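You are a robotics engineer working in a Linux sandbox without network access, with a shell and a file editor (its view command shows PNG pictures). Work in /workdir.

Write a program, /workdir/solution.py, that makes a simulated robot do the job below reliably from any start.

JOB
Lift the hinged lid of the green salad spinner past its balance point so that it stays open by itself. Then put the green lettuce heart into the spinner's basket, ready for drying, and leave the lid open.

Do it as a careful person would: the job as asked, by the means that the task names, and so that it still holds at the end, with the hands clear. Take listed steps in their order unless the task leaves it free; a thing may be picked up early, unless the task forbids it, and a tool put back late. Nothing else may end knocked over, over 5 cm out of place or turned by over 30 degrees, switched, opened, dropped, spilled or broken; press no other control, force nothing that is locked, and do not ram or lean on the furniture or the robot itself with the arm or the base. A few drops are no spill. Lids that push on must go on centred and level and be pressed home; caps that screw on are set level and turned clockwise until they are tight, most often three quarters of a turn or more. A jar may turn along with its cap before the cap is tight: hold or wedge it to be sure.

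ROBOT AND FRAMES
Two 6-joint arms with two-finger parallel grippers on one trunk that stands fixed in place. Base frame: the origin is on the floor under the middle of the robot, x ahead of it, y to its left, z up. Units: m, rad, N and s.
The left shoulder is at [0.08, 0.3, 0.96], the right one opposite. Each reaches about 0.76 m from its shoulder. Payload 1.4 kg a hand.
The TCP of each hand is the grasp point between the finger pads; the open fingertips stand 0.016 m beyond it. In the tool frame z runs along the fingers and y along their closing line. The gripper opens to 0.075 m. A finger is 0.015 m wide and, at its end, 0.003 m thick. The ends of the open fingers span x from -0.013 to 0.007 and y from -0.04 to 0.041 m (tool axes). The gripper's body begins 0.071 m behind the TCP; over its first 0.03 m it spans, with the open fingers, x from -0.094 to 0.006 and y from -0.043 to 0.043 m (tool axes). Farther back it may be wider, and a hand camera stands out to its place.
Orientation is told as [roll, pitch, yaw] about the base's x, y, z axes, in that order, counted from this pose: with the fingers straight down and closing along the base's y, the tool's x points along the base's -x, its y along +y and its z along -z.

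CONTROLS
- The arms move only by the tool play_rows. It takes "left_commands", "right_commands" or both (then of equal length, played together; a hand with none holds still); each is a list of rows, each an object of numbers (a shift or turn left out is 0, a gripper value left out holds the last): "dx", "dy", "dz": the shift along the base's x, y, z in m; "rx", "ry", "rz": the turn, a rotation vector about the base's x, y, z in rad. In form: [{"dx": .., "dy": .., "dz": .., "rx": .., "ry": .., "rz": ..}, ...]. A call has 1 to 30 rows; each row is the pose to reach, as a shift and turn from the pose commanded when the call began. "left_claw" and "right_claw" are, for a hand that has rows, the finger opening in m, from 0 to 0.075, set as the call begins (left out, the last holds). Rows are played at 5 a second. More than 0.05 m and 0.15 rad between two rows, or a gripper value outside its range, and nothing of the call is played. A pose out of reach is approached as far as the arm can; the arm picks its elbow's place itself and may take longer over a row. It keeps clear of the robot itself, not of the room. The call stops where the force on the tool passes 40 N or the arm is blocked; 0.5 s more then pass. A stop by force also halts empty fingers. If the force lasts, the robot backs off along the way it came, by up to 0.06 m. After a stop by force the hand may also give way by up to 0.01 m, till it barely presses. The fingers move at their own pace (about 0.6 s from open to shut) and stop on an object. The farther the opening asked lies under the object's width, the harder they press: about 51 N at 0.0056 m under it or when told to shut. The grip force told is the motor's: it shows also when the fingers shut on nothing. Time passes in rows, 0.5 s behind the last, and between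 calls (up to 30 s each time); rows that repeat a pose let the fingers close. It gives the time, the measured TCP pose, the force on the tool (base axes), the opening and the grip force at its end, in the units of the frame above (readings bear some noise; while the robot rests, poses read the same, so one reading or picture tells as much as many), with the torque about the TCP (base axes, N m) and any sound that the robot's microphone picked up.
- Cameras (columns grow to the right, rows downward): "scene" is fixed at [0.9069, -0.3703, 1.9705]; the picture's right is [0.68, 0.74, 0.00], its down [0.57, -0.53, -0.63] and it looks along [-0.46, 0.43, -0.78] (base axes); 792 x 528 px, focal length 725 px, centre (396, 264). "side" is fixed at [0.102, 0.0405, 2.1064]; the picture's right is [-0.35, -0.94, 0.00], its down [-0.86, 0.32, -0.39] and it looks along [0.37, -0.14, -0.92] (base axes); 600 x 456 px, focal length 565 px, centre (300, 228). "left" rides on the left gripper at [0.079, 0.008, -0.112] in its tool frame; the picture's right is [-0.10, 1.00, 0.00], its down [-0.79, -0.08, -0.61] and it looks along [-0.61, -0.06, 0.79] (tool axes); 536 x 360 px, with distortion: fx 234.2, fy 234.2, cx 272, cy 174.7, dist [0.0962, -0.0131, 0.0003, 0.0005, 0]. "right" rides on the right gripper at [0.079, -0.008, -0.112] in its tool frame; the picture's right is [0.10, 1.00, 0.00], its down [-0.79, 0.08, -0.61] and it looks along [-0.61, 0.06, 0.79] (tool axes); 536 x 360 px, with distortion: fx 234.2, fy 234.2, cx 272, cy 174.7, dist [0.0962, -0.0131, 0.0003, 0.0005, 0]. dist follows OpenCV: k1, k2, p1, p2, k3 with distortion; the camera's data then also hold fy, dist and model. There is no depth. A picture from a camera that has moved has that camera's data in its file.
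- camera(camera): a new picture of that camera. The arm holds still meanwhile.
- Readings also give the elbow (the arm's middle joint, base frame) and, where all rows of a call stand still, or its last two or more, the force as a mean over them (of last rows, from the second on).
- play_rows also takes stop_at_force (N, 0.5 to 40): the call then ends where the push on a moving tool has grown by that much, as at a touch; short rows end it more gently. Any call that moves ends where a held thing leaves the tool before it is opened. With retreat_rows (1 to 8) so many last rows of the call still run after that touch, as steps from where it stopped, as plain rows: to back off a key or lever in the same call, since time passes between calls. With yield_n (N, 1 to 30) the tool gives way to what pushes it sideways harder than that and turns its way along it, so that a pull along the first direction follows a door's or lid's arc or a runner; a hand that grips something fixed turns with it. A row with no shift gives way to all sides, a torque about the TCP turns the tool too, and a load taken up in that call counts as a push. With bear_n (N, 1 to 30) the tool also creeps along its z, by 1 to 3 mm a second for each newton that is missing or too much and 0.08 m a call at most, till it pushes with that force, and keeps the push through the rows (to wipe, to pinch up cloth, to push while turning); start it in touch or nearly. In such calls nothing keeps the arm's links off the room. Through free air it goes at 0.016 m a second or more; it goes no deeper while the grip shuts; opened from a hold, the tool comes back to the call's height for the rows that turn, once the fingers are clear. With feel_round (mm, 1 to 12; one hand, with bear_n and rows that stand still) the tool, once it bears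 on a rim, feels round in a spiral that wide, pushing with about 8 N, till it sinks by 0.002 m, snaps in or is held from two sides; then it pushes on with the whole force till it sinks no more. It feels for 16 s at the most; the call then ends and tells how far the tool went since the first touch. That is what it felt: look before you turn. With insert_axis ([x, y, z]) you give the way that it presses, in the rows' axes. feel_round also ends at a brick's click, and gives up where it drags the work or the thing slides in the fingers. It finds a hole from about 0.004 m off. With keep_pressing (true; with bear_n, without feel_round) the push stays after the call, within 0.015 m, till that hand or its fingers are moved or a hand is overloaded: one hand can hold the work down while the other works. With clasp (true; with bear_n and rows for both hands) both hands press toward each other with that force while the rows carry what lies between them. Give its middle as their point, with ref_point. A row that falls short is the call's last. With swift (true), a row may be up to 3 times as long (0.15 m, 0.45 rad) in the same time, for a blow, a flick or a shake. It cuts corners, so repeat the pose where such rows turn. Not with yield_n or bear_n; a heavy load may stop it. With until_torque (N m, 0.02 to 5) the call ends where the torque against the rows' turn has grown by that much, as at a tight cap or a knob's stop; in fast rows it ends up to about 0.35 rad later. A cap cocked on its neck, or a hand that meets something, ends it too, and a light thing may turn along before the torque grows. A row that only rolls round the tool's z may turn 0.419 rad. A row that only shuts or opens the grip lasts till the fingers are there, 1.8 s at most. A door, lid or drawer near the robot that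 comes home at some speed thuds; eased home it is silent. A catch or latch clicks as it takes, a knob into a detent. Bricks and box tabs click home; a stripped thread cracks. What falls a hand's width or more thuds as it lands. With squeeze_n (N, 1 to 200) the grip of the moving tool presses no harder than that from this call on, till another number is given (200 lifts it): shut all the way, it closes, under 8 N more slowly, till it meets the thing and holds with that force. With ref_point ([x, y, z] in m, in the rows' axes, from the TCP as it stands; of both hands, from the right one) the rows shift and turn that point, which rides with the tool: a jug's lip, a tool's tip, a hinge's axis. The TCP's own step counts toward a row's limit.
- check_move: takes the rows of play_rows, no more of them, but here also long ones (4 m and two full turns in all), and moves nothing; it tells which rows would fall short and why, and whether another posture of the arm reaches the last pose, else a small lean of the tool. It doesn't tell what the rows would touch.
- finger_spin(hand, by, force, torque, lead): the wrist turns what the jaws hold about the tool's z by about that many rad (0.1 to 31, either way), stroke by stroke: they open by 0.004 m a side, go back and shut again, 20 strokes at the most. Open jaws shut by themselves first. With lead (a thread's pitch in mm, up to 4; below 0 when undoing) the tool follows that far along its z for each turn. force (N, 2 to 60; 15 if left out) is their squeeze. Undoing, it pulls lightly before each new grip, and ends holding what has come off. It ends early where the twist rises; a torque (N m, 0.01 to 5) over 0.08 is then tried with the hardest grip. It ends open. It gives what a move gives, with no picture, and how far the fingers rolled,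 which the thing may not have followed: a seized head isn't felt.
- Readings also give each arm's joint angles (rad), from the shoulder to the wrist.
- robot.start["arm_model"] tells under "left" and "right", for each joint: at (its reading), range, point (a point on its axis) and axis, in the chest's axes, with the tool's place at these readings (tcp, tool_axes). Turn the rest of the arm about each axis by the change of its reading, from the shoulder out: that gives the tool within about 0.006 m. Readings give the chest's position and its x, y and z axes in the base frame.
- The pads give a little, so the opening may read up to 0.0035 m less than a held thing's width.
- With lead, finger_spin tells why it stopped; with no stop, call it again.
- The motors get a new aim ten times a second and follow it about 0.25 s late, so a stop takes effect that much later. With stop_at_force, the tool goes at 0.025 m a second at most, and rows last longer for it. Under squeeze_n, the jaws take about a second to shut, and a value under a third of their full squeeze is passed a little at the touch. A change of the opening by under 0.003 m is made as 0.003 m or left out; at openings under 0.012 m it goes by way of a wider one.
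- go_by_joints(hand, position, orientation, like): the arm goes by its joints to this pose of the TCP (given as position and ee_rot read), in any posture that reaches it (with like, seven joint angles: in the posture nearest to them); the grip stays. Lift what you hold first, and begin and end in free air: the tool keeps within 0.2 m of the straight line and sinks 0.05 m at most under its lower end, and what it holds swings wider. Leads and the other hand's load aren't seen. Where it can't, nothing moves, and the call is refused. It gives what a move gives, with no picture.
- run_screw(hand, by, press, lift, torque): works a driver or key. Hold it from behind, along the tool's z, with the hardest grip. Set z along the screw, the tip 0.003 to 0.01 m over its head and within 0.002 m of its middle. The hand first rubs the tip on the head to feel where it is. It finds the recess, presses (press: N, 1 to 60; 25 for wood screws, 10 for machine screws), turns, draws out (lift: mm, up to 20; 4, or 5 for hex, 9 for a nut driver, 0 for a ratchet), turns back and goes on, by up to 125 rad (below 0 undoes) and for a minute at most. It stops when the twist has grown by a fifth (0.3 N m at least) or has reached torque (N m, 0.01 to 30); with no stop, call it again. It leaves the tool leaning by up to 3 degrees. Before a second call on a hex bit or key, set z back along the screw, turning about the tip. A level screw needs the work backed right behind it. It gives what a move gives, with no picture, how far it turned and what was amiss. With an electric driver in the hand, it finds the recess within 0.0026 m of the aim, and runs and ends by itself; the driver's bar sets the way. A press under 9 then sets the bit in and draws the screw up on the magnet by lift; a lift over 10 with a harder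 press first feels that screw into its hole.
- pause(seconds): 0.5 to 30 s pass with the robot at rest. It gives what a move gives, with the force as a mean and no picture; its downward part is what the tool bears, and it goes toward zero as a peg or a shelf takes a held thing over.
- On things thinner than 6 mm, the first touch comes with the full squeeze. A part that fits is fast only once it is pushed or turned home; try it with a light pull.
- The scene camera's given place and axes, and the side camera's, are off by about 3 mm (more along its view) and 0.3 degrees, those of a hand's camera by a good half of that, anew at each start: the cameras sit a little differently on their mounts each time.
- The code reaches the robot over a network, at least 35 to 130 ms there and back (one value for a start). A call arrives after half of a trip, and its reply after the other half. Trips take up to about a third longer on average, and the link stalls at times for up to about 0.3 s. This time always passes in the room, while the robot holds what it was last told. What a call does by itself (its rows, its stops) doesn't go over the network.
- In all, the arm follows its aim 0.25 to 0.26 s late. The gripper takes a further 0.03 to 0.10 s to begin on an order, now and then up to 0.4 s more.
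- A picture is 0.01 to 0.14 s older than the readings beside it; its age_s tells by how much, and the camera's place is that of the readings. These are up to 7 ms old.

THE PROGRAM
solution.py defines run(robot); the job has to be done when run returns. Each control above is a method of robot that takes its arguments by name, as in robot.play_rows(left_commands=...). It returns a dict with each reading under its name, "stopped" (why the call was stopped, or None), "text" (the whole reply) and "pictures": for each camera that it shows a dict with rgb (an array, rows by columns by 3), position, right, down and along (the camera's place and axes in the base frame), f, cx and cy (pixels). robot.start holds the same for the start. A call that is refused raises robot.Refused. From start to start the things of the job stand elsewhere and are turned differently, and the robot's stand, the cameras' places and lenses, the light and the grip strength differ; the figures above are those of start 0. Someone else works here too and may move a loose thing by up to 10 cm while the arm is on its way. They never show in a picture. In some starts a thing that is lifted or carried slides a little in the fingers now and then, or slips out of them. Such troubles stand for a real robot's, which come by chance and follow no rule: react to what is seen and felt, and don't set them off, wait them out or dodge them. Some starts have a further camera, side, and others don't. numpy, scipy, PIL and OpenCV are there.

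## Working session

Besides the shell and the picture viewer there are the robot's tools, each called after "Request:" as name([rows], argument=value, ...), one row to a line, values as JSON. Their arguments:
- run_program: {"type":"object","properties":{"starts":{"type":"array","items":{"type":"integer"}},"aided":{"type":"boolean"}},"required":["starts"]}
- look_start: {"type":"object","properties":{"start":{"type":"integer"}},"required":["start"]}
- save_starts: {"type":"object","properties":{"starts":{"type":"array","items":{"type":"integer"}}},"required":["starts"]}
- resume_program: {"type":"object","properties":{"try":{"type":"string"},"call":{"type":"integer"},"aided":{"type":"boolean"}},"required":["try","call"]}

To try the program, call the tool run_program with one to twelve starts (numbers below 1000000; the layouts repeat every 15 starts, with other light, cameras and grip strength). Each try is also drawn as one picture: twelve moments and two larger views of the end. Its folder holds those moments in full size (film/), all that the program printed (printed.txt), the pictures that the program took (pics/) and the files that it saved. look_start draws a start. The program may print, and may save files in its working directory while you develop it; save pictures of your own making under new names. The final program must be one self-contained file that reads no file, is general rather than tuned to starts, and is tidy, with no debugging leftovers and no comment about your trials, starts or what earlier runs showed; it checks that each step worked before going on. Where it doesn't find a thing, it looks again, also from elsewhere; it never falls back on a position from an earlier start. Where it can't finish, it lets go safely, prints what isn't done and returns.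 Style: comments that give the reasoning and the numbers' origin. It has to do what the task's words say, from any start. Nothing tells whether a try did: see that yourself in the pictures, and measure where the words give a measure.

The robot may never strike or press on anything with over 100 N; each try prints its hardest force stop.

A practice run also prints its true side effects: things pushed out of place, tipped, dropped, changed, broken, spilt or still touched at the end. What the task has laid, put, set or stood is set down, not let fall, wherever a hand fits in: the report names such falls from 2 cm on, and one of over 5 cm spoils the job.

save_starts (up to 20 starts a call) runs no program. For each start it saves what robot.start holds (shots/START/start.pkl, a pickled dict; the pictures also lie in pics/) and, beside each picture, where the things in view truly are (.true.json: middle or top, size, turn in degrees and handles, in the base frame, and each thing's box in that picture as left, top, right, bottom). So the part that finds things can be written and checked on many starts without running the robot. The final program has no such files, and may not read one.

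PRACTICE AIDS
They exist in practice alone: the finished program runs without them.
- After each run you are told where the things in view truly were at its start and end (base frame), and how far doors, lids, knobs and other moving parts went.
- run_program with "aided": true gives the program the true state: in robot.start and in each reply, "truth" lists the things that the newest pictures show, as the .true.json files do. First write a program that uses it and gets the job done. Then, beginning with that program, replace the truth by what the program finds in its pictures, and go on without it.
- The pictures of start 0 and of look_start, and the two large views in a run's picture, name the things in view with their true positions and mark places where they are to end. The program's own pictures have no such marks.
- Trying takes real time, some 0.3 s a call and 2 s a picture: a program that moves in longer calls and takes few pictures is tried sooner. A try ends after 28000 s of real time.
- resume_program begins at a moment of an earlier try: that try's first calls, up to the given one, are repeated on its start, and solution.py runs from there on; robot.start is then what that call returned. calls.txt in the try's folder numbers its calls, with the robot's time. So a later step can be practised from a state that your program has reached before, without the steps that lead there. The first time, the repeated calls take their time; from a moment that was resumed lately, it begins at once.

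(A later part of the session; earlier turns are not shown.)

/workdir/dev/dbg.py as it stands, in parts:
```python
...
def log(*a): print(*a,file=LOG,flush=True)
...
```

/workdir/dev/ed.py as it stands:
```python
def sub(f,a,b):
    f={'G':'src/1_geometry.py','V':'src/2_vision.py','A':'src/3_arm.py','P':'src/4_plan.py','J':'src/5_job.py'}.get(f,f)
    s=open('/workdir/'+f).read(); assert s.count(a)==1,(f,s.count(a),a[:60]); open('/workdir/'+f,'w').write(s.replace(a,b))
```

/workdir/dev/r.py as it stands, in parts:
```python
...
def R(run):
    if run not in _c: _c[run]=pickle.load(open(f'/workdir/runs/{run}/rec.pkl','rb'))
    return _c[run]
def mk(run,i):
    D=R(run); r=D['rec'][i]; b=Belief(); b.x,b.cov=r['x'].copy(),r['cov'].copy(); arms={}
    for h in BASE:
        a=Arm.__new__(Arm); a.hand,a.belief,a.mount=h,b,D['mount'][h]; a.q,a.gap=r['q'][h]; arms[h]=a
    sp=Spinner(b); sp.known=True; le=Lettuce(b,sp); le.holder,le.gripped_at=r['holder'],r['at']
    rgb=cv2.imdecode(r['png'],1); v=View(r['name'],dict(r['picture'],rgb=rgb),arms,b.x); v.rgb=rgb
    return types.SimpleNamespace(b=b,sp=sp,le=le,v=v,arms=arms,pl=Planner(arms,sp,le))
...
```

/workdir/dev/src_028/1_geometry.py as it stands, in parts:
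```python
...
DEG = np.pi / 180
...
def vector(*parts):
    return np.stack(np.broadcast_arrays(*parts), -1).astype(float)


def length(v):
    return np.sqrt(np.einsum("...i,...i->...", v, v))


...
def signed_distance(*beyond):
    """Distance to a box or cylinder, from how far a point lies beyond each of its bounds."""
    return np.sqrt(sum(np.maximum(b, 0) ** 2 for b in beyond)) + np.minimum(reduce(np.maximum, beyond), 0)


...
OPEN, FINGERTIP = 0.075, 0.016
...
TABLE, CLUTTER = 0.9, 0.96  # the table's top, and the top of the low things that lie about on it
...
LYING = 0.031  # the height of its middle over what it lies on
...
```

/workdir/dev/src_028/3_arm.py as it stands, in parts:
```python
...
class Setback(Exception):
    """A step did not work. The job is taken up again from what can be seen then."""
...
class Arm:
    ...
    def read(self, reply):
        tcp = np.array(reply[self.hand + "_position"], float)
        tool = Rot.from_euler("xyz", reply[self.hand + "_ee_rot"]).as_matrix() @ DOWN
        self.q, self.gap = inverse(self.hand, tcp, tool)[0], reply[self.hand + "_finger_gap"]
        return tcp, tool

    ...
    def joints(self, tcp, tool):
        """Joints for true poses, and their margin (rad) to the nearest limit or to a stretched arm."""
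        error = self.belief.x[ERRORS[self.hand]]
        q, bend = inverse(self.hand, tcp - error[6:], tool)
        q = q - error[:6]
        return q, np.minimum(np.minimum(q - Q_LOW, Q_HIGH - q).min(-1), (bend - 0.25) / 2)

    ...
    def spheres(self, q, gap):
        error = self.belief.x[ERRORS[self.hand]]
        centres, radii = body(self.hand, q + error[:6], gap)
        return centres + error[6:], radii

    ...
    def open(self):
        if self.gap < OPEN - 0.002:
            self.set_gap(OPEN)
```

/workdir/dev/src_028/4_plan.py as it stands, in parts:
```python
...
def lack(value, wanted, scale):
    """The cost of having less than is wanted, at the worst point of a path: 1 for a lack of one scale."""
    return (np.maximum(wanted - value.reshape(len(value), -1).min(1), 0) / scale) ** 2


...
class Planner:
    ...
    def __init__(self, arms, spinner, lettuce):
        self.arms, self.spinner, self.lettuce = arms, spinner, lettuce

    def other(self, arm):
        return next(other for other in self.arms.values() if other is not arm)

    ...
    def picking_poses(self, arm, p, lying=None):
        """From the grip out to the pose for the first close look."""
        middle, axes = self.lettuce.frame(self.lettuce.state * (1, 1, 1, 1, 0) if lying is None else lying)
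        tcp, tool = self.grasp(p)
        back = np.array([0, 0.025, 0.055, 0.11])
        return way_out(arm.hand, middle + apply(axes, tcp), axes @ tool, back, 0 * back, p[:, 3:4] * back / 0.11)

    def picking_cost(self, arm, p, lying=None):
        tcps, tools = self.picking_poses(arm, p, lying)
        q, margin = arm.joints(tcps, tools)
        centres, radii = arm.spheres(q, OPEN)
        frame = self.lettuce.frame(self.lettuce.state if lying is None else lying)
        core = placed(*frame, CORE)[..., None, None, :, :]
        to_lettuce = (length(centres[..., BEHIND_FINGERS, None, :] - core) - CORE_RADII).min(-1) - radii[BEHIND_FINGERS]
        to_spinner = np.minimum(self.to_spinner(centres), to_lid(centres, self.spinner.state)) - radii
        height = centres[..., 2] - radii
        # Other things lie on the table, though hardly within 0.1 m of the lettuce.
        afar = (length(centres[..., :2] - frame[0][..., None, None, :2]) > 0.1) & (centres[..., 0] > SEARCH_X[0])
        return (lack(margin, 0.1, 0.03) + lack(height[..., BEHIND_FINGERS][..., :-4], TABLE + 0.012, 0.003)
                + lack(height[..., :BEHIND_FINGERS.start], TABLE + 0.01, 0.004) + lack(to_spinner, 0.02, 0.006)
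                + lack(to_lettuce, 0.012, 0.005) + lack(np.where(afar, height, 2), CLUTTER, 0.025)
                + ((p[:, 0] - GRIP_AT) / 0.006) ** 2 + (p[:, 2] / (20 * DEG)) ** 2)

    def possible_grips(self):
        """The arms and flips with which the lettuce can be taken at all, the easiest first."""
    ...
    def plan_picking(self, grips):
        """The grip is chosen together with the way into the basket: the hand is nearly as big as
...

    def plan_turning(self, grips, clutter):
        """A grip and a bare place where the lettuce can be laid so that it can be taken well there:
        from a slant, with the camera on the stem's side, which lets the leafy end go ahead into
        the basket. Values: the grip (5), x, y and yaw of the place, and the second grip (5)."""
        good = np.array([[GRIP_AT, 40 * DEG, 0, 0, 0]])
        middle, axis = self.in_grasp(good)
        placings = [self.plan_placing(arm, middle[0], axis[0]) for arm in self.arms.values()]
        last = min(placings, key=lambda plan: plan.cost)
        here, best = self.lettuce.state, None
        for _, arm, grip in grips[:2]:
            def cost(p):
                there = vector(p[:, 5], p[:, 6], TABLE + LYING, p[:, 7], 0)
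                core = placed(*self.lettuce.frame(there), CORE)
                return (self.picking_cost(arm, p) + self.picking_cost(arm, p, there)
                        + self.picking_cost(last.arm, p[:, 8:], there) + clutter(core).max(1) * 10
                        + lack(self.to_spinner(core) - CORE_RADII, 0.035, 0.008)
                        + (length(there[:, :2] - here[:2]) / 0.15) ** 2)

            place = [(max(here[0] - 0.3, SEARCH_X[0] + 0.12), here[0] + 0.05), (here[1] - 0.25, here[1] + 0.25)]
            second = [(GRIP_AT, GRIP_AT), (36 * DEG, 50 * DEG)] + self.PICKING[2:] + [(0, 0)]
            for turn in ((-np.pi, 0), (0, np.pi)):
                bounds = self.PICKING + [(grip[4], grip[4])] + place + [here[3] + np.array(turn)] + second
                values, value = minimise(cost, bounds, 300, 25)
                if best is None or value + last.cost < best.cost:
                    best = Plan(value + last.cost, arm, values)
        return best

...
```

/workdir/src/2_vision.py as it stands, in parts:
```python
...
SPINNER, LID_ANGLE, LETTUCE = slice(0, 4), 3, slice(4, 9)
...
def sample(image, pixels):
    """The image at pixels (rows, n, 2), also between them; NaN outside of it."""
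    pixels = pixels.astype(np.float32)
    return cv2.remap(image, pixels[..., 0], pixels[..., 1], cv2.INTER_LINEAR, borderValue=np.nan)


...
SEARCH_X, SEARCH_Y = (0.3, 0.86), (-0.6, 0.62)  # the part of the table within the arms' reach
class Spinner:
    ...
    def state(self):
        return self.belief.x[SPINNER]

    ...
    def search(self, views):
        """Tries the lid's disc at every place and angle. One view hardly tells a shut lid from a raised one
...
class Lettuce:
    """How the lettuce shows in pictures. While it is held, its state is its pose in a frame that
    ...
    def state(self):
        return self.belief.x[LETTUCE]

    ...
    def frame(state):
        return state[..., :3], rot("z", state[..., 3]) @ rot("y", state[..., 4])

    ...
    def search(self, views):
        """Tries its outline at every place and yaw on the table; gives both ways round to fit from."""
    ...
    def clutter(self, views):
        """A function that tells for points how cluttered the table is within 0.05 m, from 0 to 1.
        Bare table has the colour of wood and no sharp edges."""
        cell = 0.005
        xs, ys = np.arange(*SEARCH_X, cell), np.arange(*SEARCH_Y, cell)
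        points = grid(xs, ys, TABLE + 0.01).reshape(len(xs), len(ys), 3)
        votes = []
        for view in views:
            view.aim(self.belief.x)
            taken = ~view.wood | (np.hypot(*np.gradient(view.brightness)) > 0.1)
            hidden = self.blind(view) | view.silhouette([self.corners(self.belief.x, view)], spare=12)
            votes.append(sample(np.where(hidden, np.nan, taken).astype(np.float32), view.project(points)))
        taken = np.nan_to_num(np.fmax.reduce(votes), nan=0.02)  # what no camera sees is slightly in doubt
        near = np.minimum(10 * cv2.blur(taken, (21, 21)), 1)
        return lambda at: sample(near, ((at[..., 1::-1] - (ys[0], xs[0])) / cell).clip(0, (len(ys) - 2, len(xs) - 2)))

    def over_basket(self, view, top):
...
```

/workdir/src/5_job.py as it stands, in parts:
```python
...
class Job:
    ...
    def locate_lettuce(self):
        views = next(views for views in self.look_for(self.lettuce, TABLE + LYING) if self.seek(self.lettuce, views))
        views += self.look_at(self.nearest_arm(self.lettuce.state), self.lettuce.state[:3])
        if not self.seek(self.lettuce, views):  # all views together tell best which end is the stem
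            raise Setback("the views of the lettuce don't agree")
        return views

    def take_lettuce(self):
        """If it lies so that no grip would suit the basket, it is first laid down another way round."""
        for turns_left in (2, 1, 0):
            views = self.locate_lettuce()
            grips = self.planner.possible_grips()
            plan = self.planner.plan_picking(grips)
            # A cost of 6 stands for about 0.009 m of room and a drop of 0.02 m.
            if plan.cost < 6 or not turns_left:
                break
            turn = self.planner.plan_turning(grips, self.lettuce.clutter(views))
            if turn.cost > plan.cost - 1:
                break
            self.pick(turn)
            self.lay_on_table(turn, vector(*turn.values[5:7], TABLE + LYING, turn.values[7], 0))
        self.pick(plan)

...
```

View /workdir/runs/032_start197/film.png

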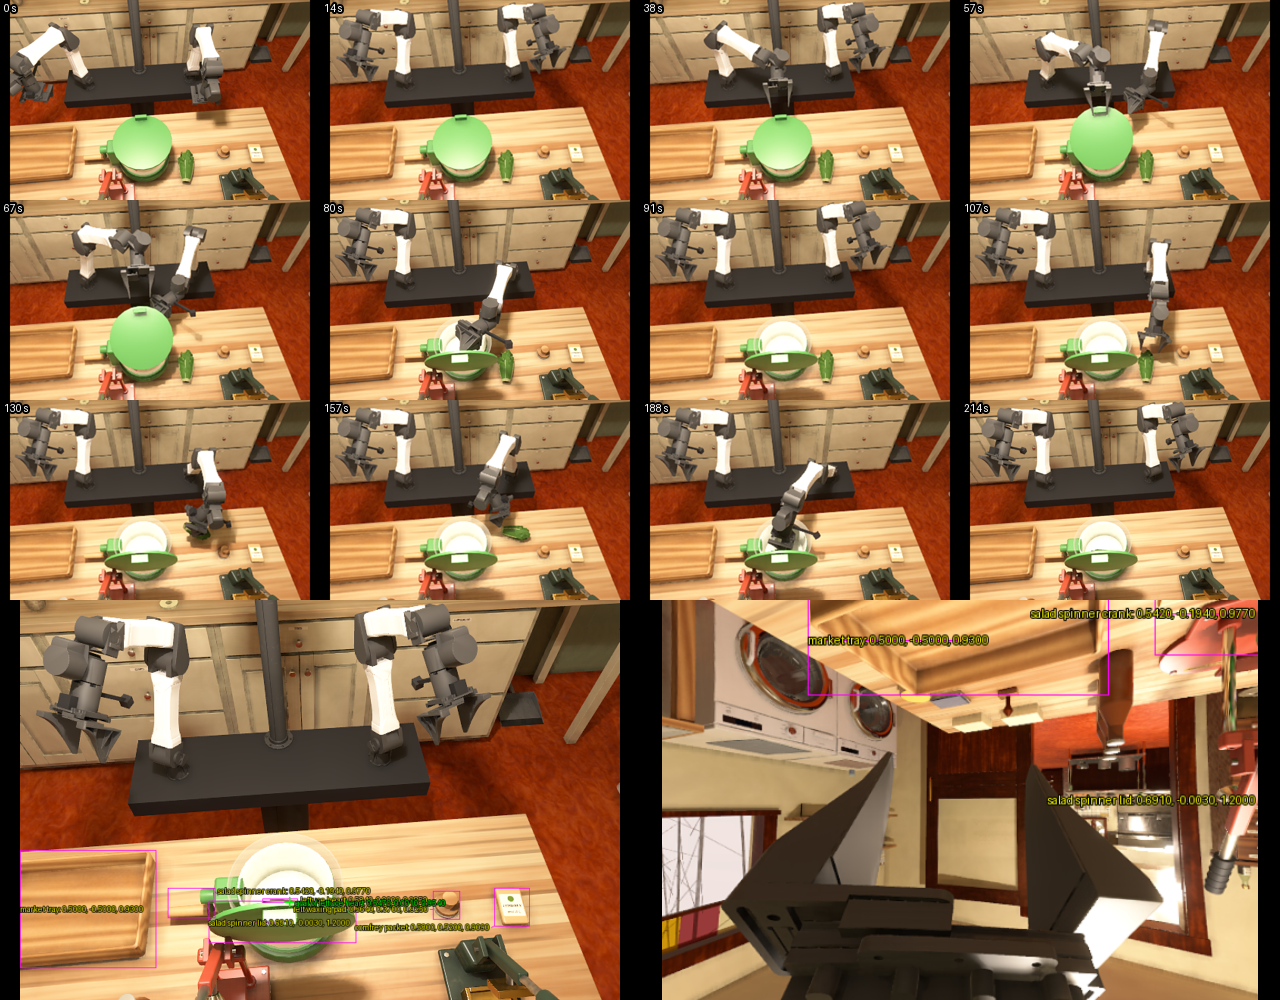

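```bash
cd /workdir && python3 -c "
import cv2,numpy as np
fs=['032_start197/fits/015_sal_left','032_start197/fits/017_sal_left','028_start205/fits/013_sal_right','028_start207/fits/011_sal_right','032_start197/fits/029_let_left','028_start207/fits/030_let_left']
import glob
ims=[]
for f in fs:
    g=glob.glob('runs/'+f.rsplit('_',1)[0]+'_[lr]*.jpg'); ims.append(cv2.imread(g[0]))
cv2.imwrite('dev/t.png',np.vstack([np.hstack(ims[:3]),np.hstack(ims[3:])]))
"
```

```text
(no output)
```

View /workdir/dev/t.png

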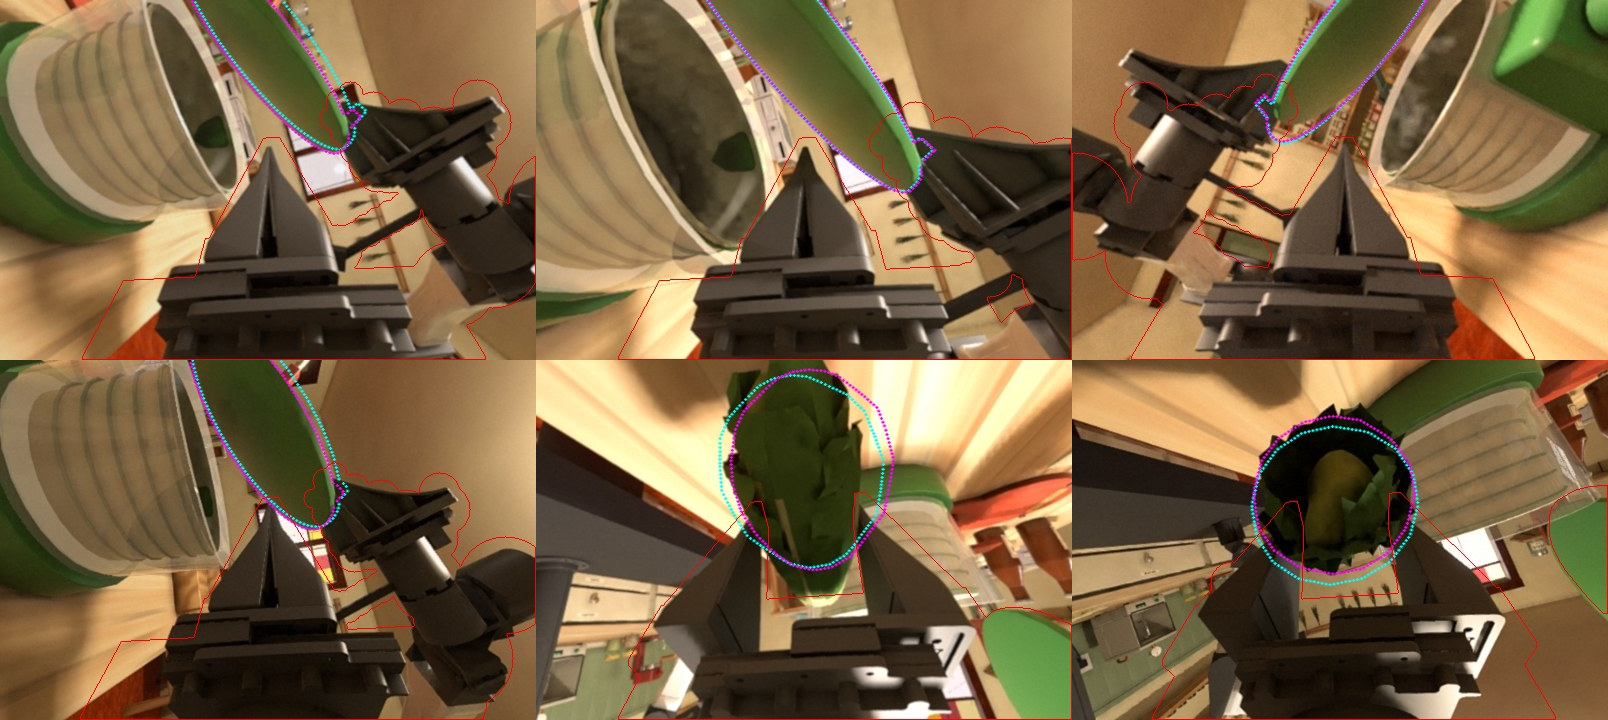

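```bash
cd /workdir && sed -n '/^locate_lettuce/,/^lay_in_basket/p' runs/028_start207/log.txt | cut -c1-190 | grep -v "fit 3[1-5]"; cat dev/watch.py
```

```text
locate_lettuce []
  fit 23 lettuce [('scene', 28), ('side', 29)] sup [0.77 0.9 ] sur 0 [682.2 113.8 930.6 122.8  -0.3] d [ 2.2  3.8 -0.4  2.8 -0.3] 
  fit 24 lettuce [('scene', 28), ('side', 29)] sup [0.5  0.63] sur 1 [675.  121.5 931.  301.8  -0.2] d [-5.  11.5  0.   1.8 -0.2] 
    play l 14 t 104.0 at [0.565 0.144 1.068] err [-4.6  1.   0.6] 0.7deg gap 0.0749 F [-10.6, 4.6, -7.8]  
  fit 25 lettuce [('scene', 28), ('side', 29), ('left', 30)] sup [0.75 0.9  0.75] sur 3 [681.7 114.1 930.2 123.   -0.7] d [ 1.7  4.1 -0.8  3.  -0.7]  hand [ 4.8 -1.7  3.4] off [-0.   0.3  0.
  fit 26 lettuce [('scene', 28), ('side', 29), ('left', 30)] sup [0.46 0.57 0.48] sur 2 [675.4 121.9 930.4 302.1  -0. ] d [-4.6 11.9 -0.6  2.1 -0. ]  hand [ 2.6 -3.   2.3] off [ 0.   0.3  0.
   plan_picking left cost 23.8 [-0.004  0.754 -0.418  0.381  3.142  0.921 -0.104 -0.862  0.012  0.009  0.038  0.016  0.497] 2.6s
   plan_placing left cost 7.8 [ 0.899  0.146 -1.235  0.04   0.012  0.017  0.015  0.372] 1.0s
      held [-9. -0. 10.] [-0.77  0.    0.64] margin 0.09 room 7 let 5 sink 23
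   plan_placing right cost 1.4 [ 0.546  0.083  1.376  0.034 -0.011  0.001  0.015  0.587] 1.0s
      held [-9. -0. 10.] [-0.77  0.    0.64] margin 0.10 room 14 let 8 sink 14
   plan_turning left cost 9.7 [-0.011  0.884 -0.3    0.122  3.142  0.442  0.118  1.368 -0.012  0.63  -0.172  0.249  0.   ] 4.7s
pick ['']
    play l 5 t 114.9 at [0.623 0.166 0.993] err [ 2.  -2.  -6.8] 0.8deg gap 0.0749 F [6.3, -1.2, 1.4]  
  fit 27 lettuce [('left', 31)] sup [0.68] sur 1 [681.7 114.3 930.4 122.1  -1. ] d [ 0.   0.2  0.2 -0.8 -0.3]  hand [-0.3 -0.7 -2. ] off [-0.1  0.3  0.4 -2.   1.2  0.9]
    play l 6 t 116.8 at [0.652 0.141 0.977] err [-0.7  2.5  9.8] 1.4deg gap 0.0749 F [-10.0, 2.1, -2.5]  
    play l 2 t 117.8 at [0.654 0.139 0.967] err [0.4 0.2 0.1] 0.4deg gap 0.0749 F [-7.2, 0.5, -1.8]  
  fit 28 lettuce [('left', 32)] sup [0.71] sur 1 [681.  114.  930.4 123.1  -1.1] d [-0.7 -0.3  0.1  0.9 -0.1]  hand [1.2 0.2 0.1] off [-0.1  0.3  0.4 -2.1  1.1  0.9]
    play l 4 t 119.4 at [0.669 0.121 0.949] err [-0.  -0.4  0.1] 0.3deg gap 0.0749 F [-8.8, 2.1, -1.8]  
  fit 29 lettuce [('left', 33)] sup [0.61] sur 0 [680.7 113.9 930.4 122.6  -1.1] d [-0.2 -0.1 -0.  -0.4  0. ]  hand [0.2 0.2 0.4] off [-0.1  0.2  0.4 -2.   1.2  0.8]
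    play l 4 t 120.9 at [0.684 0.108 0.934] err [0.6 0.2 1.1] 0.4deg gap 0.0749 F [-11.6, 2.4, -3.2]  
    play l 10 t 124.1 at [0.684 0.108 0.935] err [ 0.  -0.2  0.2] 0.1deg gap 0.0612 F [-4.4, 1.0, 0.5]  
    play l 9 t 126.5 at [0.68  0.109 0.971] err [ -3.9   1.7 -32.9] 4.3deg gap 0.0612 F [15.4, -3.8, 0.6]  
lay_on_table ['', '']
    play l 16 t 131.5 at [0.445 0.111 1.012] err [ 5.1 -0.5 17.7] 1.8deg gap 0.0612 F [8.4, 0.2, 0.4]  
  fit 30 lettuce [('left', 34)] sup [0.42] sur 2 [682.7 111.9 928.  121.8   1.8] d [ 2.  -2.  -2.4 -0.8  2.9]  hand [ 0. -0.  0.] off [-0.1  0.2  0.4 -2.   1.2  0.8]
    play l 10 t 134.4 at [0.436 0.111 0.949] err [-3.5 -1.1  9.9] 1.3deg gap 0.0612 F [1.0, 0.4, 0.7]  
    play l 2 t 135.4 at [0.439 0.111 0.94 ] err [-0.5 -1.   0.4] 0.7deg gap 0.0612 F [-7.3, -0.5, -1.2]  
let_go_of_lettuce ['left']
    play l 4 t 137.9 at [0.439 0.111 0.939] err [-0.1  0.5 -0.5] 0.2deg gap 0.0673 F [-0.5, 0.1, 0.1]  
    play l 4 t 139.5 at [0.439 0.111 0.939] err [ 0.   0.1 -0. ] 0.0deg gap 0.0749 F [0.0, -0.4, 0.0]  
    play l 6 t 141.2 at [0.438 0.196 1.   ] err [ 1.7 -3.1 -6.5] 0.6deg gap 0.0749 F [-1.8, -0.1, -2.2]  
    play l 19 t 145.7 at [0.272 0.408 1.197] err [3.9 0.5 4.2] 1.2deg gap 0.0749 F [0.4, -0.6, -3.1]  
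locate_lettuce []
  fit 36 lettuce [('scene', 35), ('side', 36)] sup [0.7  0.86] sur 2 [447.  115.6 930.2  78.4  -0.4] d [  7.    5.6  -0.8 -11.6  -0.4] 
  fit 37 lettuce [('scene', 35), ('side', 36)] sup [0.58 0.59] sur 2 [450.5 123.  931.  264.7   0.4] d [10.5 13.  -0.  -5.3  0.4] 
    play l 9 t 148.8 at [0.355 0.15  1.086] err [-3.   0.9  5.7] 1.2deg gap 0.0749 F [0.1, 1.6, -0.2]  
  fit 38 lettuce [('scene', 35), ('side', 36), ('left', 37)] sup [0.74 0.86 0.49] sur 1 [447.2 115.6 930.3  77.6  -1. ] d [-2.8  5.6 -0.7  2.6 -1. ]  hand [ 0.5 -0.5  0.4] off [-0.1  0.3  0.
  fit 39 lettuce [('scene', 35), ('side', 36), ('left', 37)] sup [0.53 0.6  0.27] sur 2 [450.9 123.  930.9 261.6   0.6] d [ 0.9 13.  -0.1  6.6  0.6]  hand [-0.2 -0.3 -0.8] off [-0.1  0.2  0.
   plan_picking right cost 1.9 [-0.015  0.572 -0.204  0.524  0.     0.536  0.06   1.296  0.031 -0.01   0.003  0.015  0.683] 8.2s
pick ['']
    play l 9 t 160.7 at [0.269 0.407 1.188] err [ 0.5 -0.1 -5.4] 0.6deg gap 0.0749 F [-0.8, -2.3, -6.0]  
    play r 18 t 165.7 at [0.41  0.042 1.027] err [-1.5 -2.4  2.9] 1.2deg gap 0.0745 F [1.0, 0.2, 3.4]  
  fit 40 lettuce [('right', 38)] sup [0.7] sur 2 [446.6 115.8 930.2  78.2  -1.1] d [-0.6  0.2 -0.1  0.6 -0.1]  hand [ 4.3 -1.1  1. ] off [-0.7 -0.2 -0.8 -4.  -0.2  2. ]
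    play r 7 t 167.9 at [0.426 0.072 0.975] err [-1.2 -0.4 -3.9] 0.3deg gap 0.0745 F [-6.0, -7.1, -1.9]  
    play r 1 t 168.6 at [0.427 0.072 0.979] err [-0.4  0.2 -0. ] 0.2deg gap 0.0745 F [-3.7, -3.1, -2.0]  
  fit 41 lettuce [('right', 39)] sup [0.83] sur 0 [446.4 115.7 930.1  78.7  -1.1] d [-0.2 -0.1 -0.1  0.5 -0.1]  hand [0.4 0.2 0.3] off [-0.7 -0.2 -0.8 -4.  -0.2  2. ]
    play r 4 t 170.3 at [0.436 0.086 0.955] err [ 0.3 -0.2  0.8] 0.3deg gap 0.0745 F [-9.1, -7.3, -2.9]  
  fit 42 lettuce [('right', 40)] sup [0.83] sur 0 [446.5 116.  930.1  79.4  -1.1] d [ 0.   0.3 -0.1  0.7  0. ]  hand [-0.3 -0.7  0.1] off [-0.7 -0.2 -0.8 -4.  -0.2  1.9]
    play r 4 t 171.8 at [0.443 0.099 0.933] err [-0.1 -0.3 -0.2] 0.6deg gap 0.0745 F [-5.7, -6.2, -3.0]  
    play r 10 t 175.0 at [0.443 0.099 0.933] err [ 0.5  0.6 -0.3] 0.4deg gap 0.0616 F [-5.5, -5.1, -0.5]  
    play r 9 t 177.4 at [0.439 0.097 0.984] err [ -4.2  -3.2 -18. ] 3.1deg gap 0.0616 F [-2.3, -2.9, -4.7]  
lay_in_basket []
WATCH=[False]
_lib=Job.lay_in_basket
def lib(s):
    WATCH[0]=True
    try: return _lib(s)
    finally: WATCH[0]=False
Job.lay_in_basket=lib
_play2=Arm.play
def play2(s,postures,claw=None,**o):
    try: return _play2(s,postures,claw,**o)
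    finally:
        if WATCH[0]:
            r=s.robot.camera(camera='side' if 'side' in JOB[0].fixed else 'scene')
            for t in r.get('truth') or []:
                if any(k in str(t.get('name')) for k in ('basket','lettuce','crank')): log('        TRUE',{k:v for k,v in t.items() if k not in('box','size','handles')})
Arm.play=play2
```

View /workdir/runs/028_start207/film.png

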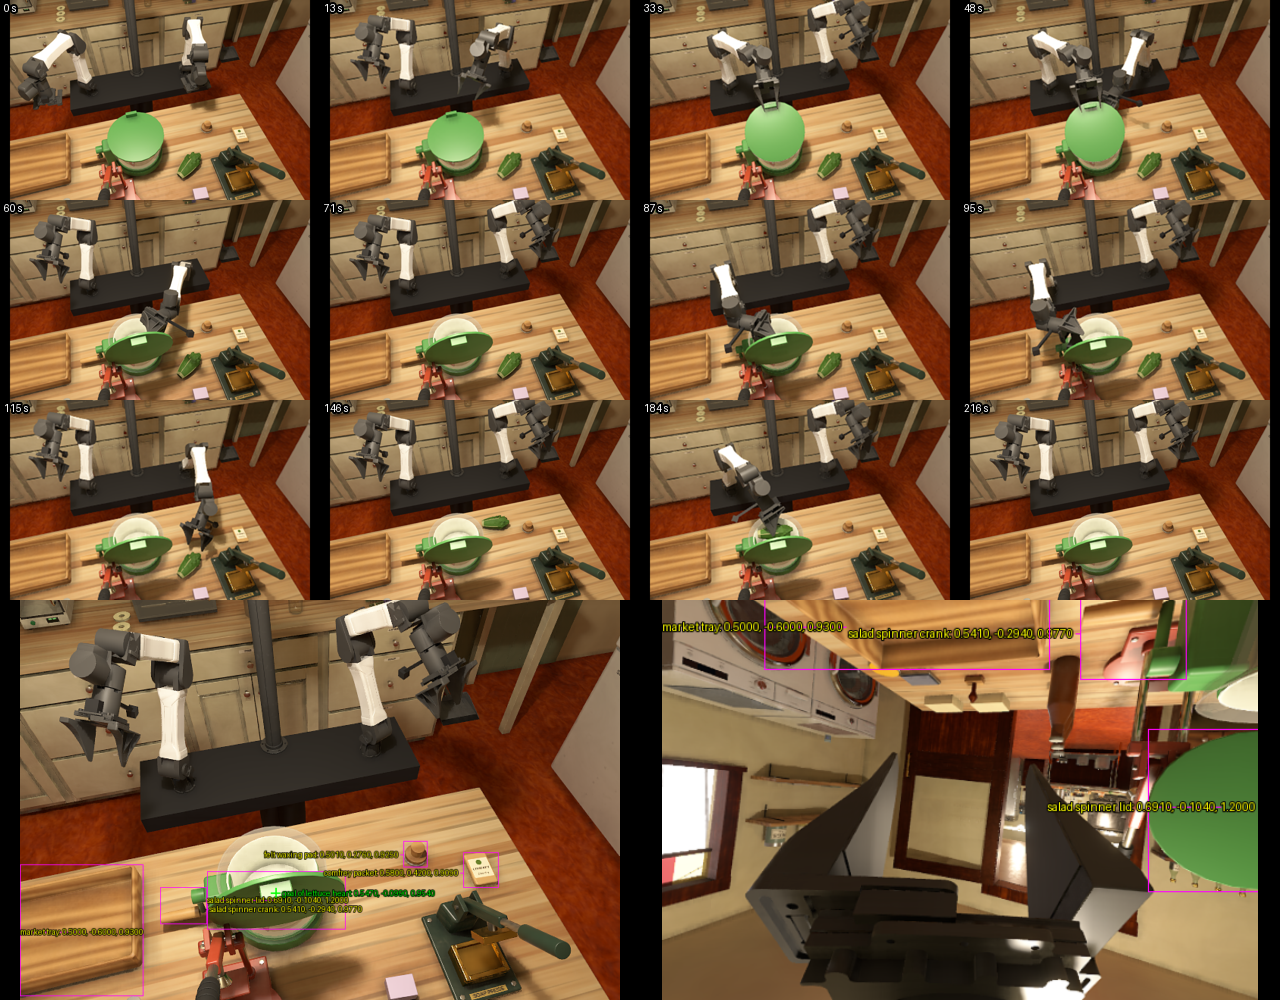

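```bash
cd /workdir && cat > dev/g3.py <<'E'
from r import *
import re,json,os,time
def truth(s):
    T={}
    for f in glob.glob(f'/workdir/shots/{s}/pics/*.true.json'):
        for t in json.load(open(f))['things']: T[t['name']]=t
    return T
PAD={}
for l in range(15):
    for n in os.listdir('/workdir/shots'):
        if int(n)%15==l and 'felt waxing pad' in truth(n): PAD[l]=truth(n)['felt waxing pad']; break
def cases():
    out=[]
    for d in sorted(glob.glob('/workdir/runs/*/rec.pkl')):
        run=d.split('/')[-2]
        if int(run[:3])<12: continue
        L=open(f'/workdir/runs/{run}/log.txt').read()
        m=re.search(r"locate_lettuce.*?fit \d+ lettuce \[\('scene', (\d+)\), (?:\('side', (\d+)\), )?\('(?:left|right)', (\d+)\)\]",L,re.S)
        if m and len(R(run)['rec'])>int(m[3])+1: out.append((int(run.split('start')[1])%15,run,[int(k) for k in m.groups() if k]))
    return sorted(out)
def load(run,ids):
    S=mk(run,ids[-1]); S.b.x[:]=R(run)['rec'][ids[-1]+1]['x']; return S,[mk(run,i).v for i in ids]
def room(S,arm,p,lying,pad):
    t,T=S.pl.picking_poses(arm,p[None],lying); t=np.linspace(t[0,:-1],t[0,1:],4).reshape(-1,3); T=np.tile(T[0,:-1],(4,1,1))
    c,r=arm.spheres(arm.joints(t,T)[0],OPEN); pc=pad['centre']
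    return 1e3*(signed_distance(length(c[...,:2]-pc[:2])-.025,c[...,2]-.95)-r).min()
if __name__=='__main__':
    print(PAD[0]); seen={}
    for l,run,ids in cases()[::-1]:
        if seen.setdefault(l,0)>=int(sys.argv[1]) or l%2!=int(sys.argv[2]): continue
        seen[l]+=1
        S,views=load(run,ids); pl=S.pl; cl=S.le.clutter(views); pl.clutter=cl
        grips=pl.possible_grips(); plan=pl.plan_picking(grips); o='pick %s %.1f pitch %.0f pad %.0f'%(plan.arm.hand[0],plan.cost,plan.values[1]/DEG,room(S,plan.arm,plan.values,None,PAD[l]))
        if plan.cost>=6:
            turn=pl.plan_turning(grips,cl) if pl.plan_turning.__code__.co_argcount==3 else pl.plan_turning(grips)
            there=vector(*turn.values[5:7],TABLE+LYING,turn.values[7],0)
            o+=' | turn %s %.1f pitch %.0f to %s pad %.0f %.0f'%(turn.arm.hand[0],turn.cost,turn.values[1]/DEG,there[[0,1,3]].round(2),room(S,turn.arm,turn.values,None,PAD[l]),room(S,turn.arm,turn.values,there,PAD[l]))
            S.b.x[LETTUCE]=there; plan=pl.plan_picking(pl.possible_grips()); o+=' | pick %s %.1f pitch %.0f pad %.0f'%(plan.arm.hand[0],plan.cost,plan.values[1]/DEG,room(S,plan.arm,plan.values,None,PAD[l]))
        print('%2d'%l,run,o,flush=True)
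E
cd dev && export OMP_NUM_THREADS=1 OPENBLAS_NUM_THREADS=1 && (python3 g3.py 3 0 > g3a.txt & python3 g3.py 3 1 > g3b.txt; wait); sort -n g3a.txt g3b.txt
```

```text
 0 028_start195 pick l 7.6 pitch 11 pad 145 | turn l 2.4 pitch 11 to [0.42 0.23 4.8 ] pad 163 89 | pick l 2.1 pitch 38 pad 19
{'name': 'felt waxing pad', 'centre': [0.374, 0.42, 0.925], 'size': [0.06, 0.06, 0.05], 'yaw': 97.0, 'tilt': 0, 'foot_top_z': [0.9, 0.95], 'box': [356, 114, 423, 177]}
{'name': 'felt waxing pad', 'centre': [0.374, 0.42, 0.925], 'size': [0.06, 0.06, 0.05], 'yaw': 97.0, 'tilt': 0, 'foot_top_z': [0.9, 0.95], 'box': [356, 114, 423, 177]}
 1 018_start106 pick l 10.4 pitch 22 pad 49 | turn l 3.0 pitch 28 to [0.46 0.27 4.73] pad 59 85 | pick l 2.2 pitch 35 pad 71
 1 028_start196 pick l 12.2 pitch 24 pad 49 | turn l 3.3 pitch 28 to [0.49 0.28 4.75] pad 62 54 | pick l 2.2 pitch 35 pad 36
 2 018_start107 pick l 12.8 pitch 28 pad 97 | turn l 3.3 pitch 29 to [0.45 0.27 1.36] pad 105 53 | pick l 2.3 pitch 32 pad 99
 2 019_start62 pick l 43.4 pitch 38 pad 96 | turn l 51.1 pitch 37 to [0.51 0.32 4.73] pad 100 18 | pick l 2.9 pitch 32 pad 3
 2 032_start197 pick l 13.4 pitch 32 pad 91 | turn l 3.5 pitch 31 to [0.46 0.26 1.33] pad 106 41 | pick l 1.6 pitch 35 pad 112
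 3 014_start48 pick l 2.6 pitch 40 pad 154
 3 016_start63 pick l 58.6 pitch 44 pad 162 | turn l 58.8 pitch 29 to [ 0.44  0.21 -0.02] pad 149 225 | pick r 57.1 pitch 56 pad 238
 3 018_start108 pick l 1.7 pitch 40 pad 164
 4 017_start64 pick l 8.4 pitch 53 pad 41 | turn l 18.5 pitch 57 to [0.45 0.2  6.21] pad 38 140 | pick l 2.1 pitch 43 pad 134
 4 018_start109 pick l 2.5 pitch 44 pad 9
 4 019_start64 pick l 8.6 pitch 49 pad 31 | turn l 18.0 pitch 56 to [0.44 0.21 6.48] pad 35 139 | pick l 2.0 pitch 49 pad 133
 5 014_start50 pick l 2.4 pitch 40 pad 37
 5 018_start110 pick l 1.6 pitch 38 pad 48
 6 018_start111 pick r 1.6 pitch 34 pad 83
 6 019_start126 pick r 10.7 pitch 10 pad 106 | turn l 7.1 pitch 45 to [ 0.43 -0.03  1.56] pad 108 47 | pick r 1.9 pitch 35 pad 206
 6 023_start156 pick r 2.2 pitch 41 pad 93
 7 017_start67 pick l 2.5 pitch 41 pad 2
 7 018_start112 pick l 2.3 pitch 41 pad 21
 7 028_start202 pick l 3.2 pitch 46 pad 12
 8 014_start53 pick l 1.9 pitch 39 pad 67
 8 018_start113 pick l 2.4 pitch 41 pad 66
 9 014_start54 pick l 2.3 pitch 40 pad 83
 9 018_start114 pick l 2.4 pitch 37 pad 87
10 018_start115 pick l 16.1 pitch 6 pad 97 | turn l 2.9 pitch 20 to [0.43 0.13 0.93] pad 102 128 | pick r 1.7 pitch 38 pad 128
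10 028_start205 pick l 14.1 pitch 8 pad 99 | turn l 2.8 pitch 19 to [0.42 0.14 1.06] pad 105 120 | pick r 2.1 pitch 38 pad 122
11 014_start56 pick r 1.6 pitch 42 pad 118
11 016_start71 pick l 56.1 pitch 56 pad 115 | turn r 59.0 pitch 36 to [0.45 0.11 0.52] pad 111 140 | pick r 56.0 pitch 43 pad 139
11 019_start131 pick r 1.1 pitch 37 pad 185
12 018_start117 pick l 25.3 pitch 48 pad 36 | turn l 8.1 pitch 48 to [0.43 0.13 1.39] pad 26 -1 | pick r 1.4 pitch 34 pad 121
12 023_start177 pick l 26.3 pitch 47 pad 31 | turn l 9.0 pitch 49 to [0.43 0.14 1.43] pad 33 8 | pick r 1.0 pitch 32 pad 110
12 028_start207 pick l 23.8 pitch 43 pad 33 | turn l 9.7 pitch 51 to [0.44 0.12 1.37] pad 38 -13 | pick r 1.9 pitch 35 pad 132
13 017_start73 pick l 3.4 pitch 40 pad -1
13 019_start73 pick l 2.6 pitch 42 pad -4Traceback (most recent call last):
  File "/workdir/dev/g3.py", line 33, in <module>
    grips=pl.possible_grips(); plan=pl.plan_picking(grips); o='pick %s %.1f pitch %.0f pad %.0f'%(plan.arm.hand[0],plan.cost,plan.values[1]/DEG,room(S,plan.arm,plan.values,None,PAD[l]))
  File "sol", line 1112, in possible_grips
r.Setback: no hand can get at the lettuce
```

```bash
cd /workdir && cat > dev/e10.py <<'E'
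from ed import sub
sub('P','''        self.arms, self.spinner, self.lettuce = arms, spinner, lettuce

    def other''','''        self.arms, self.spinner, self.lettuce = arms, spinner, lettuce
        self.clutter = None  # what Lettuce.clutter gave at the last look at the table

    def other''')
sub('P','''        # Other things lie on the table, though hardly within 0.1 m of the lettuce.
        afar = (length(centres[..., :2] - frame[0][..., None, None, :2]) > 0.1) & (centres[..., 0] > SEARCH_X[0])
''','''        # Other things lie on the table, though hardly within 0.1 m of the lettuce. The hand had better stay
        # above them everywhere, and four times as strictly where they are seen.
        afar = (length(centres[..., :2] - frame[0][..., None, None, :2]) > 0.1) & (centres[..., 0] > SEARCH_X[0])
        over_things = afar * (height - CLUTTER) * (1 + 3 * self.clutter(centres))
''')
sub('P','''lack(np.where(afar, height, 2), CLUTTER, 0.025)''','''lack(over_things, 0, 0.025)''')
sub('P','''def plan_turning(self, grips, clutter):''','''def plan_turning(self, grips):''')
sub('P','''+ clutter(core).max(1) * 10''','''+ self.clutter(core).max(1) * 10''')
sub('V','''        return lambda at: sample(near, ((at[..., 1::-1] - (ys[0], xs[0])) / cell).clip(0, (len(ys) - 2, len(xs) - 2)))
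''','''
        def at(places):
            i, j = (((places[..., k] - ks[0]) / cell).clip(0, len(ks) - 1) for k, ks in enumerate((xs, ys)))
            return near[i.round().astype(int), j.round().astype(int)]

        return at
''')
sub('J','''            raise Setback("the views of the lettuce don't agree")
        return views
''','''            raise Setback("the views of the lettuce don't agree")
        self.planner.clutter = self.lettuce.clutter(views)
''')
sub('J','''            views = self.locate_lettuce()
''','''            self.locate_lettuce()
''')
sub('J','''plan_turning(grips, self.lettuce.clutter(views))''','''plan_turning(grips)''')
sub('dev/g3.py','''        S,views=load(run,ids); pl=S.pl;''','''        S,views=load(run,ids); pl=S.pl
        if S.sp.state[3]<80*DEG or int(run[:3]) in(16,) or run=='019_start62': seen[l]-=1; continue
        pl=S.pl;''')
sub('dev/g3.py','''        grips=pl.possible_grips(); plan''','''        try: grips=pl.possible_grips()
        except Setback: print(l,run,'nogrip',S.le.state); continue
        plan''')
E
cd dev && python3 e10.py && export OMP_NUM_THREADS=1 OPENBLAS_NUM_THREADS=1 && (python3 g3.py 3 0 > g3a.txt & python3 g3.py 3 1 > g3b.txt; wait); sort -n g3a.txt g3b.txt | grep -v name
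```

```text
 0 018_start105 pick l 7.1 pitch 9 pad 149 | turn l 2.2 pitch 12 to [0.48 0.38 5.19] pad 159 30 | pick l 1.4 pitch 38 pad 17
 0 028_start195 pick l 7.4 pitch 9 pad 148 | turn l 2.3 pitch 16 to [0.42 0.24 4.73] pad 158 90 | pick l 1.3 pitch 37 pad 26
0 019_start60 nogrip [ 0.537  0.155  0.93   3.099 -0.01 ]
 1 018_start106 pick l 10.3 pitch 22 pad 48 | turn l 3.0 pitch 29 to [0.45 0.27 1.41] pad 61 66 | pick l 2.6 pitch 36 pad 105
 1 028_start196 pick l 11.2 pitch 23 pad 52 | turn l 3.1 pitch 30 to [0.45 0.25 1.37] pad 66 59 | pick l 2.0 pitch 35 pad 125
 2 017_start62 pick l 43.5 pitch 36 pad 97 | turn l 57.4 pitch 37 to [0.52 0.33 4.77] pad 101 5 | pick l 3.8 pitch 24 pad -6
 2 018_start107 pick l 13.2 pitch 27 pad 93 | turn l 4.0 pitch 30 to [0.45 0.26 1.34] pad 108 50 | pick l 2.0 pitch 33 pad 115
 2 032_start197 pick l 13.8 pitch 31 pad 94 | turn l 3.4 pitch 31 to [0.48 0.27 4.66] pad 105 60 | pick l 2.6 pitch 32 pad 48
 3 014_start48 pick l 2.0 pitch 36 pad 142
 3 018_start108 pick l 2.8 pitch 37 pad 165
 4 017_start64 pick l 12.7 pitch 41 pad 52 | turn l 27.3 pitch 42 to [0.47 0.22 4.83] pad 52 68 | pick l 2.7 pitch 40 pad 54
 4 018_start109 pick l 3.2 pitch 38 pad 18
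 4 019_start64 pick l 12.3 pitch 41 pad 53 | turn l 26.0 pitch 41 to [0.48 0.22 5.42] pad 53 103 | pick l 2.5 pitch 38 pad 69
 5 014_start50 pick l 1.8 pitch 38 pad 47
 5 018_start110 pick l 2.0 pitch 38 pad 50
 6 018_start111 pick r 2.2 pitch 38 pad 93
 6 019_start126 pick r 10.4 pitch 9 pad 107 | turn l 7.5 pitch -10 to [ 0.45 -0.05  1.31] pad 103 132 | pick r 2.7 pitch 30 pad 194
 6 023_start156 pick r 1.7 pitch 39 pad 95
 7 017_start67 pick l 2.1 pitch 39 pad 6
 7 018_start112 pick l 2.9 pitch 38 pad 26
 7 028_start202 pick l 3.1 pitch 38 pad 29
 8 014_start53 pick l 2.6 pitch 40 pad 58
 8 018_start113 pick l 3.8 pitch 37 pad 58
 9 014_start54 pick l 2.7 pitch 37 pad 83
 9 018_start114 pick l 2.9 pitch 37 pad 86
10 018_start115 pick l 15.5 pitch 13 pad 98 | turn l 2.8 pitch 23 to [0.43 0.13 0.98] pad 97 123 | pick r 2.3 pitch 37 pad 132
10 028_start205 pick l 15.3 pitch 13 pad 94 | turn l 2.9 pitch 19 to [0.43 0.14 0.92] pad 104 117 | pick r 1.9 pitch 37 pad 124
11 014_start56 pick r 0.9 pitch 31 pad 105
11 019_start131 pick r 0.9 pitch 31 pad 174
12 018_start117 pick l 23.0 pitch 44 pad 42 | turn l 10.8 pitch 49 to [0.42 0.06 1.19] pad 40 24 | pick r 1.7 pitch 36 pad 189
12 023_start177 pick l 23.0 pitch 43 pad 43 | turn l 10.3 pitch 49 to [0.42 0.06 1.19] pad 41 22 | pick r 1.2 pitch 27 pad 171
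12 028_start207 pick l 27.0 pitch 44 pad 43 | turn l 11.4 pitch 48 to [0.42 0.06 1.18] pad 41 25 | pick r 1.6 pitch 36 pad 187
13 017_start73 pick l 2.9 pitch 37 pad 10
13 019_start73 pick l 3.3 pitch 36 pad 10
```

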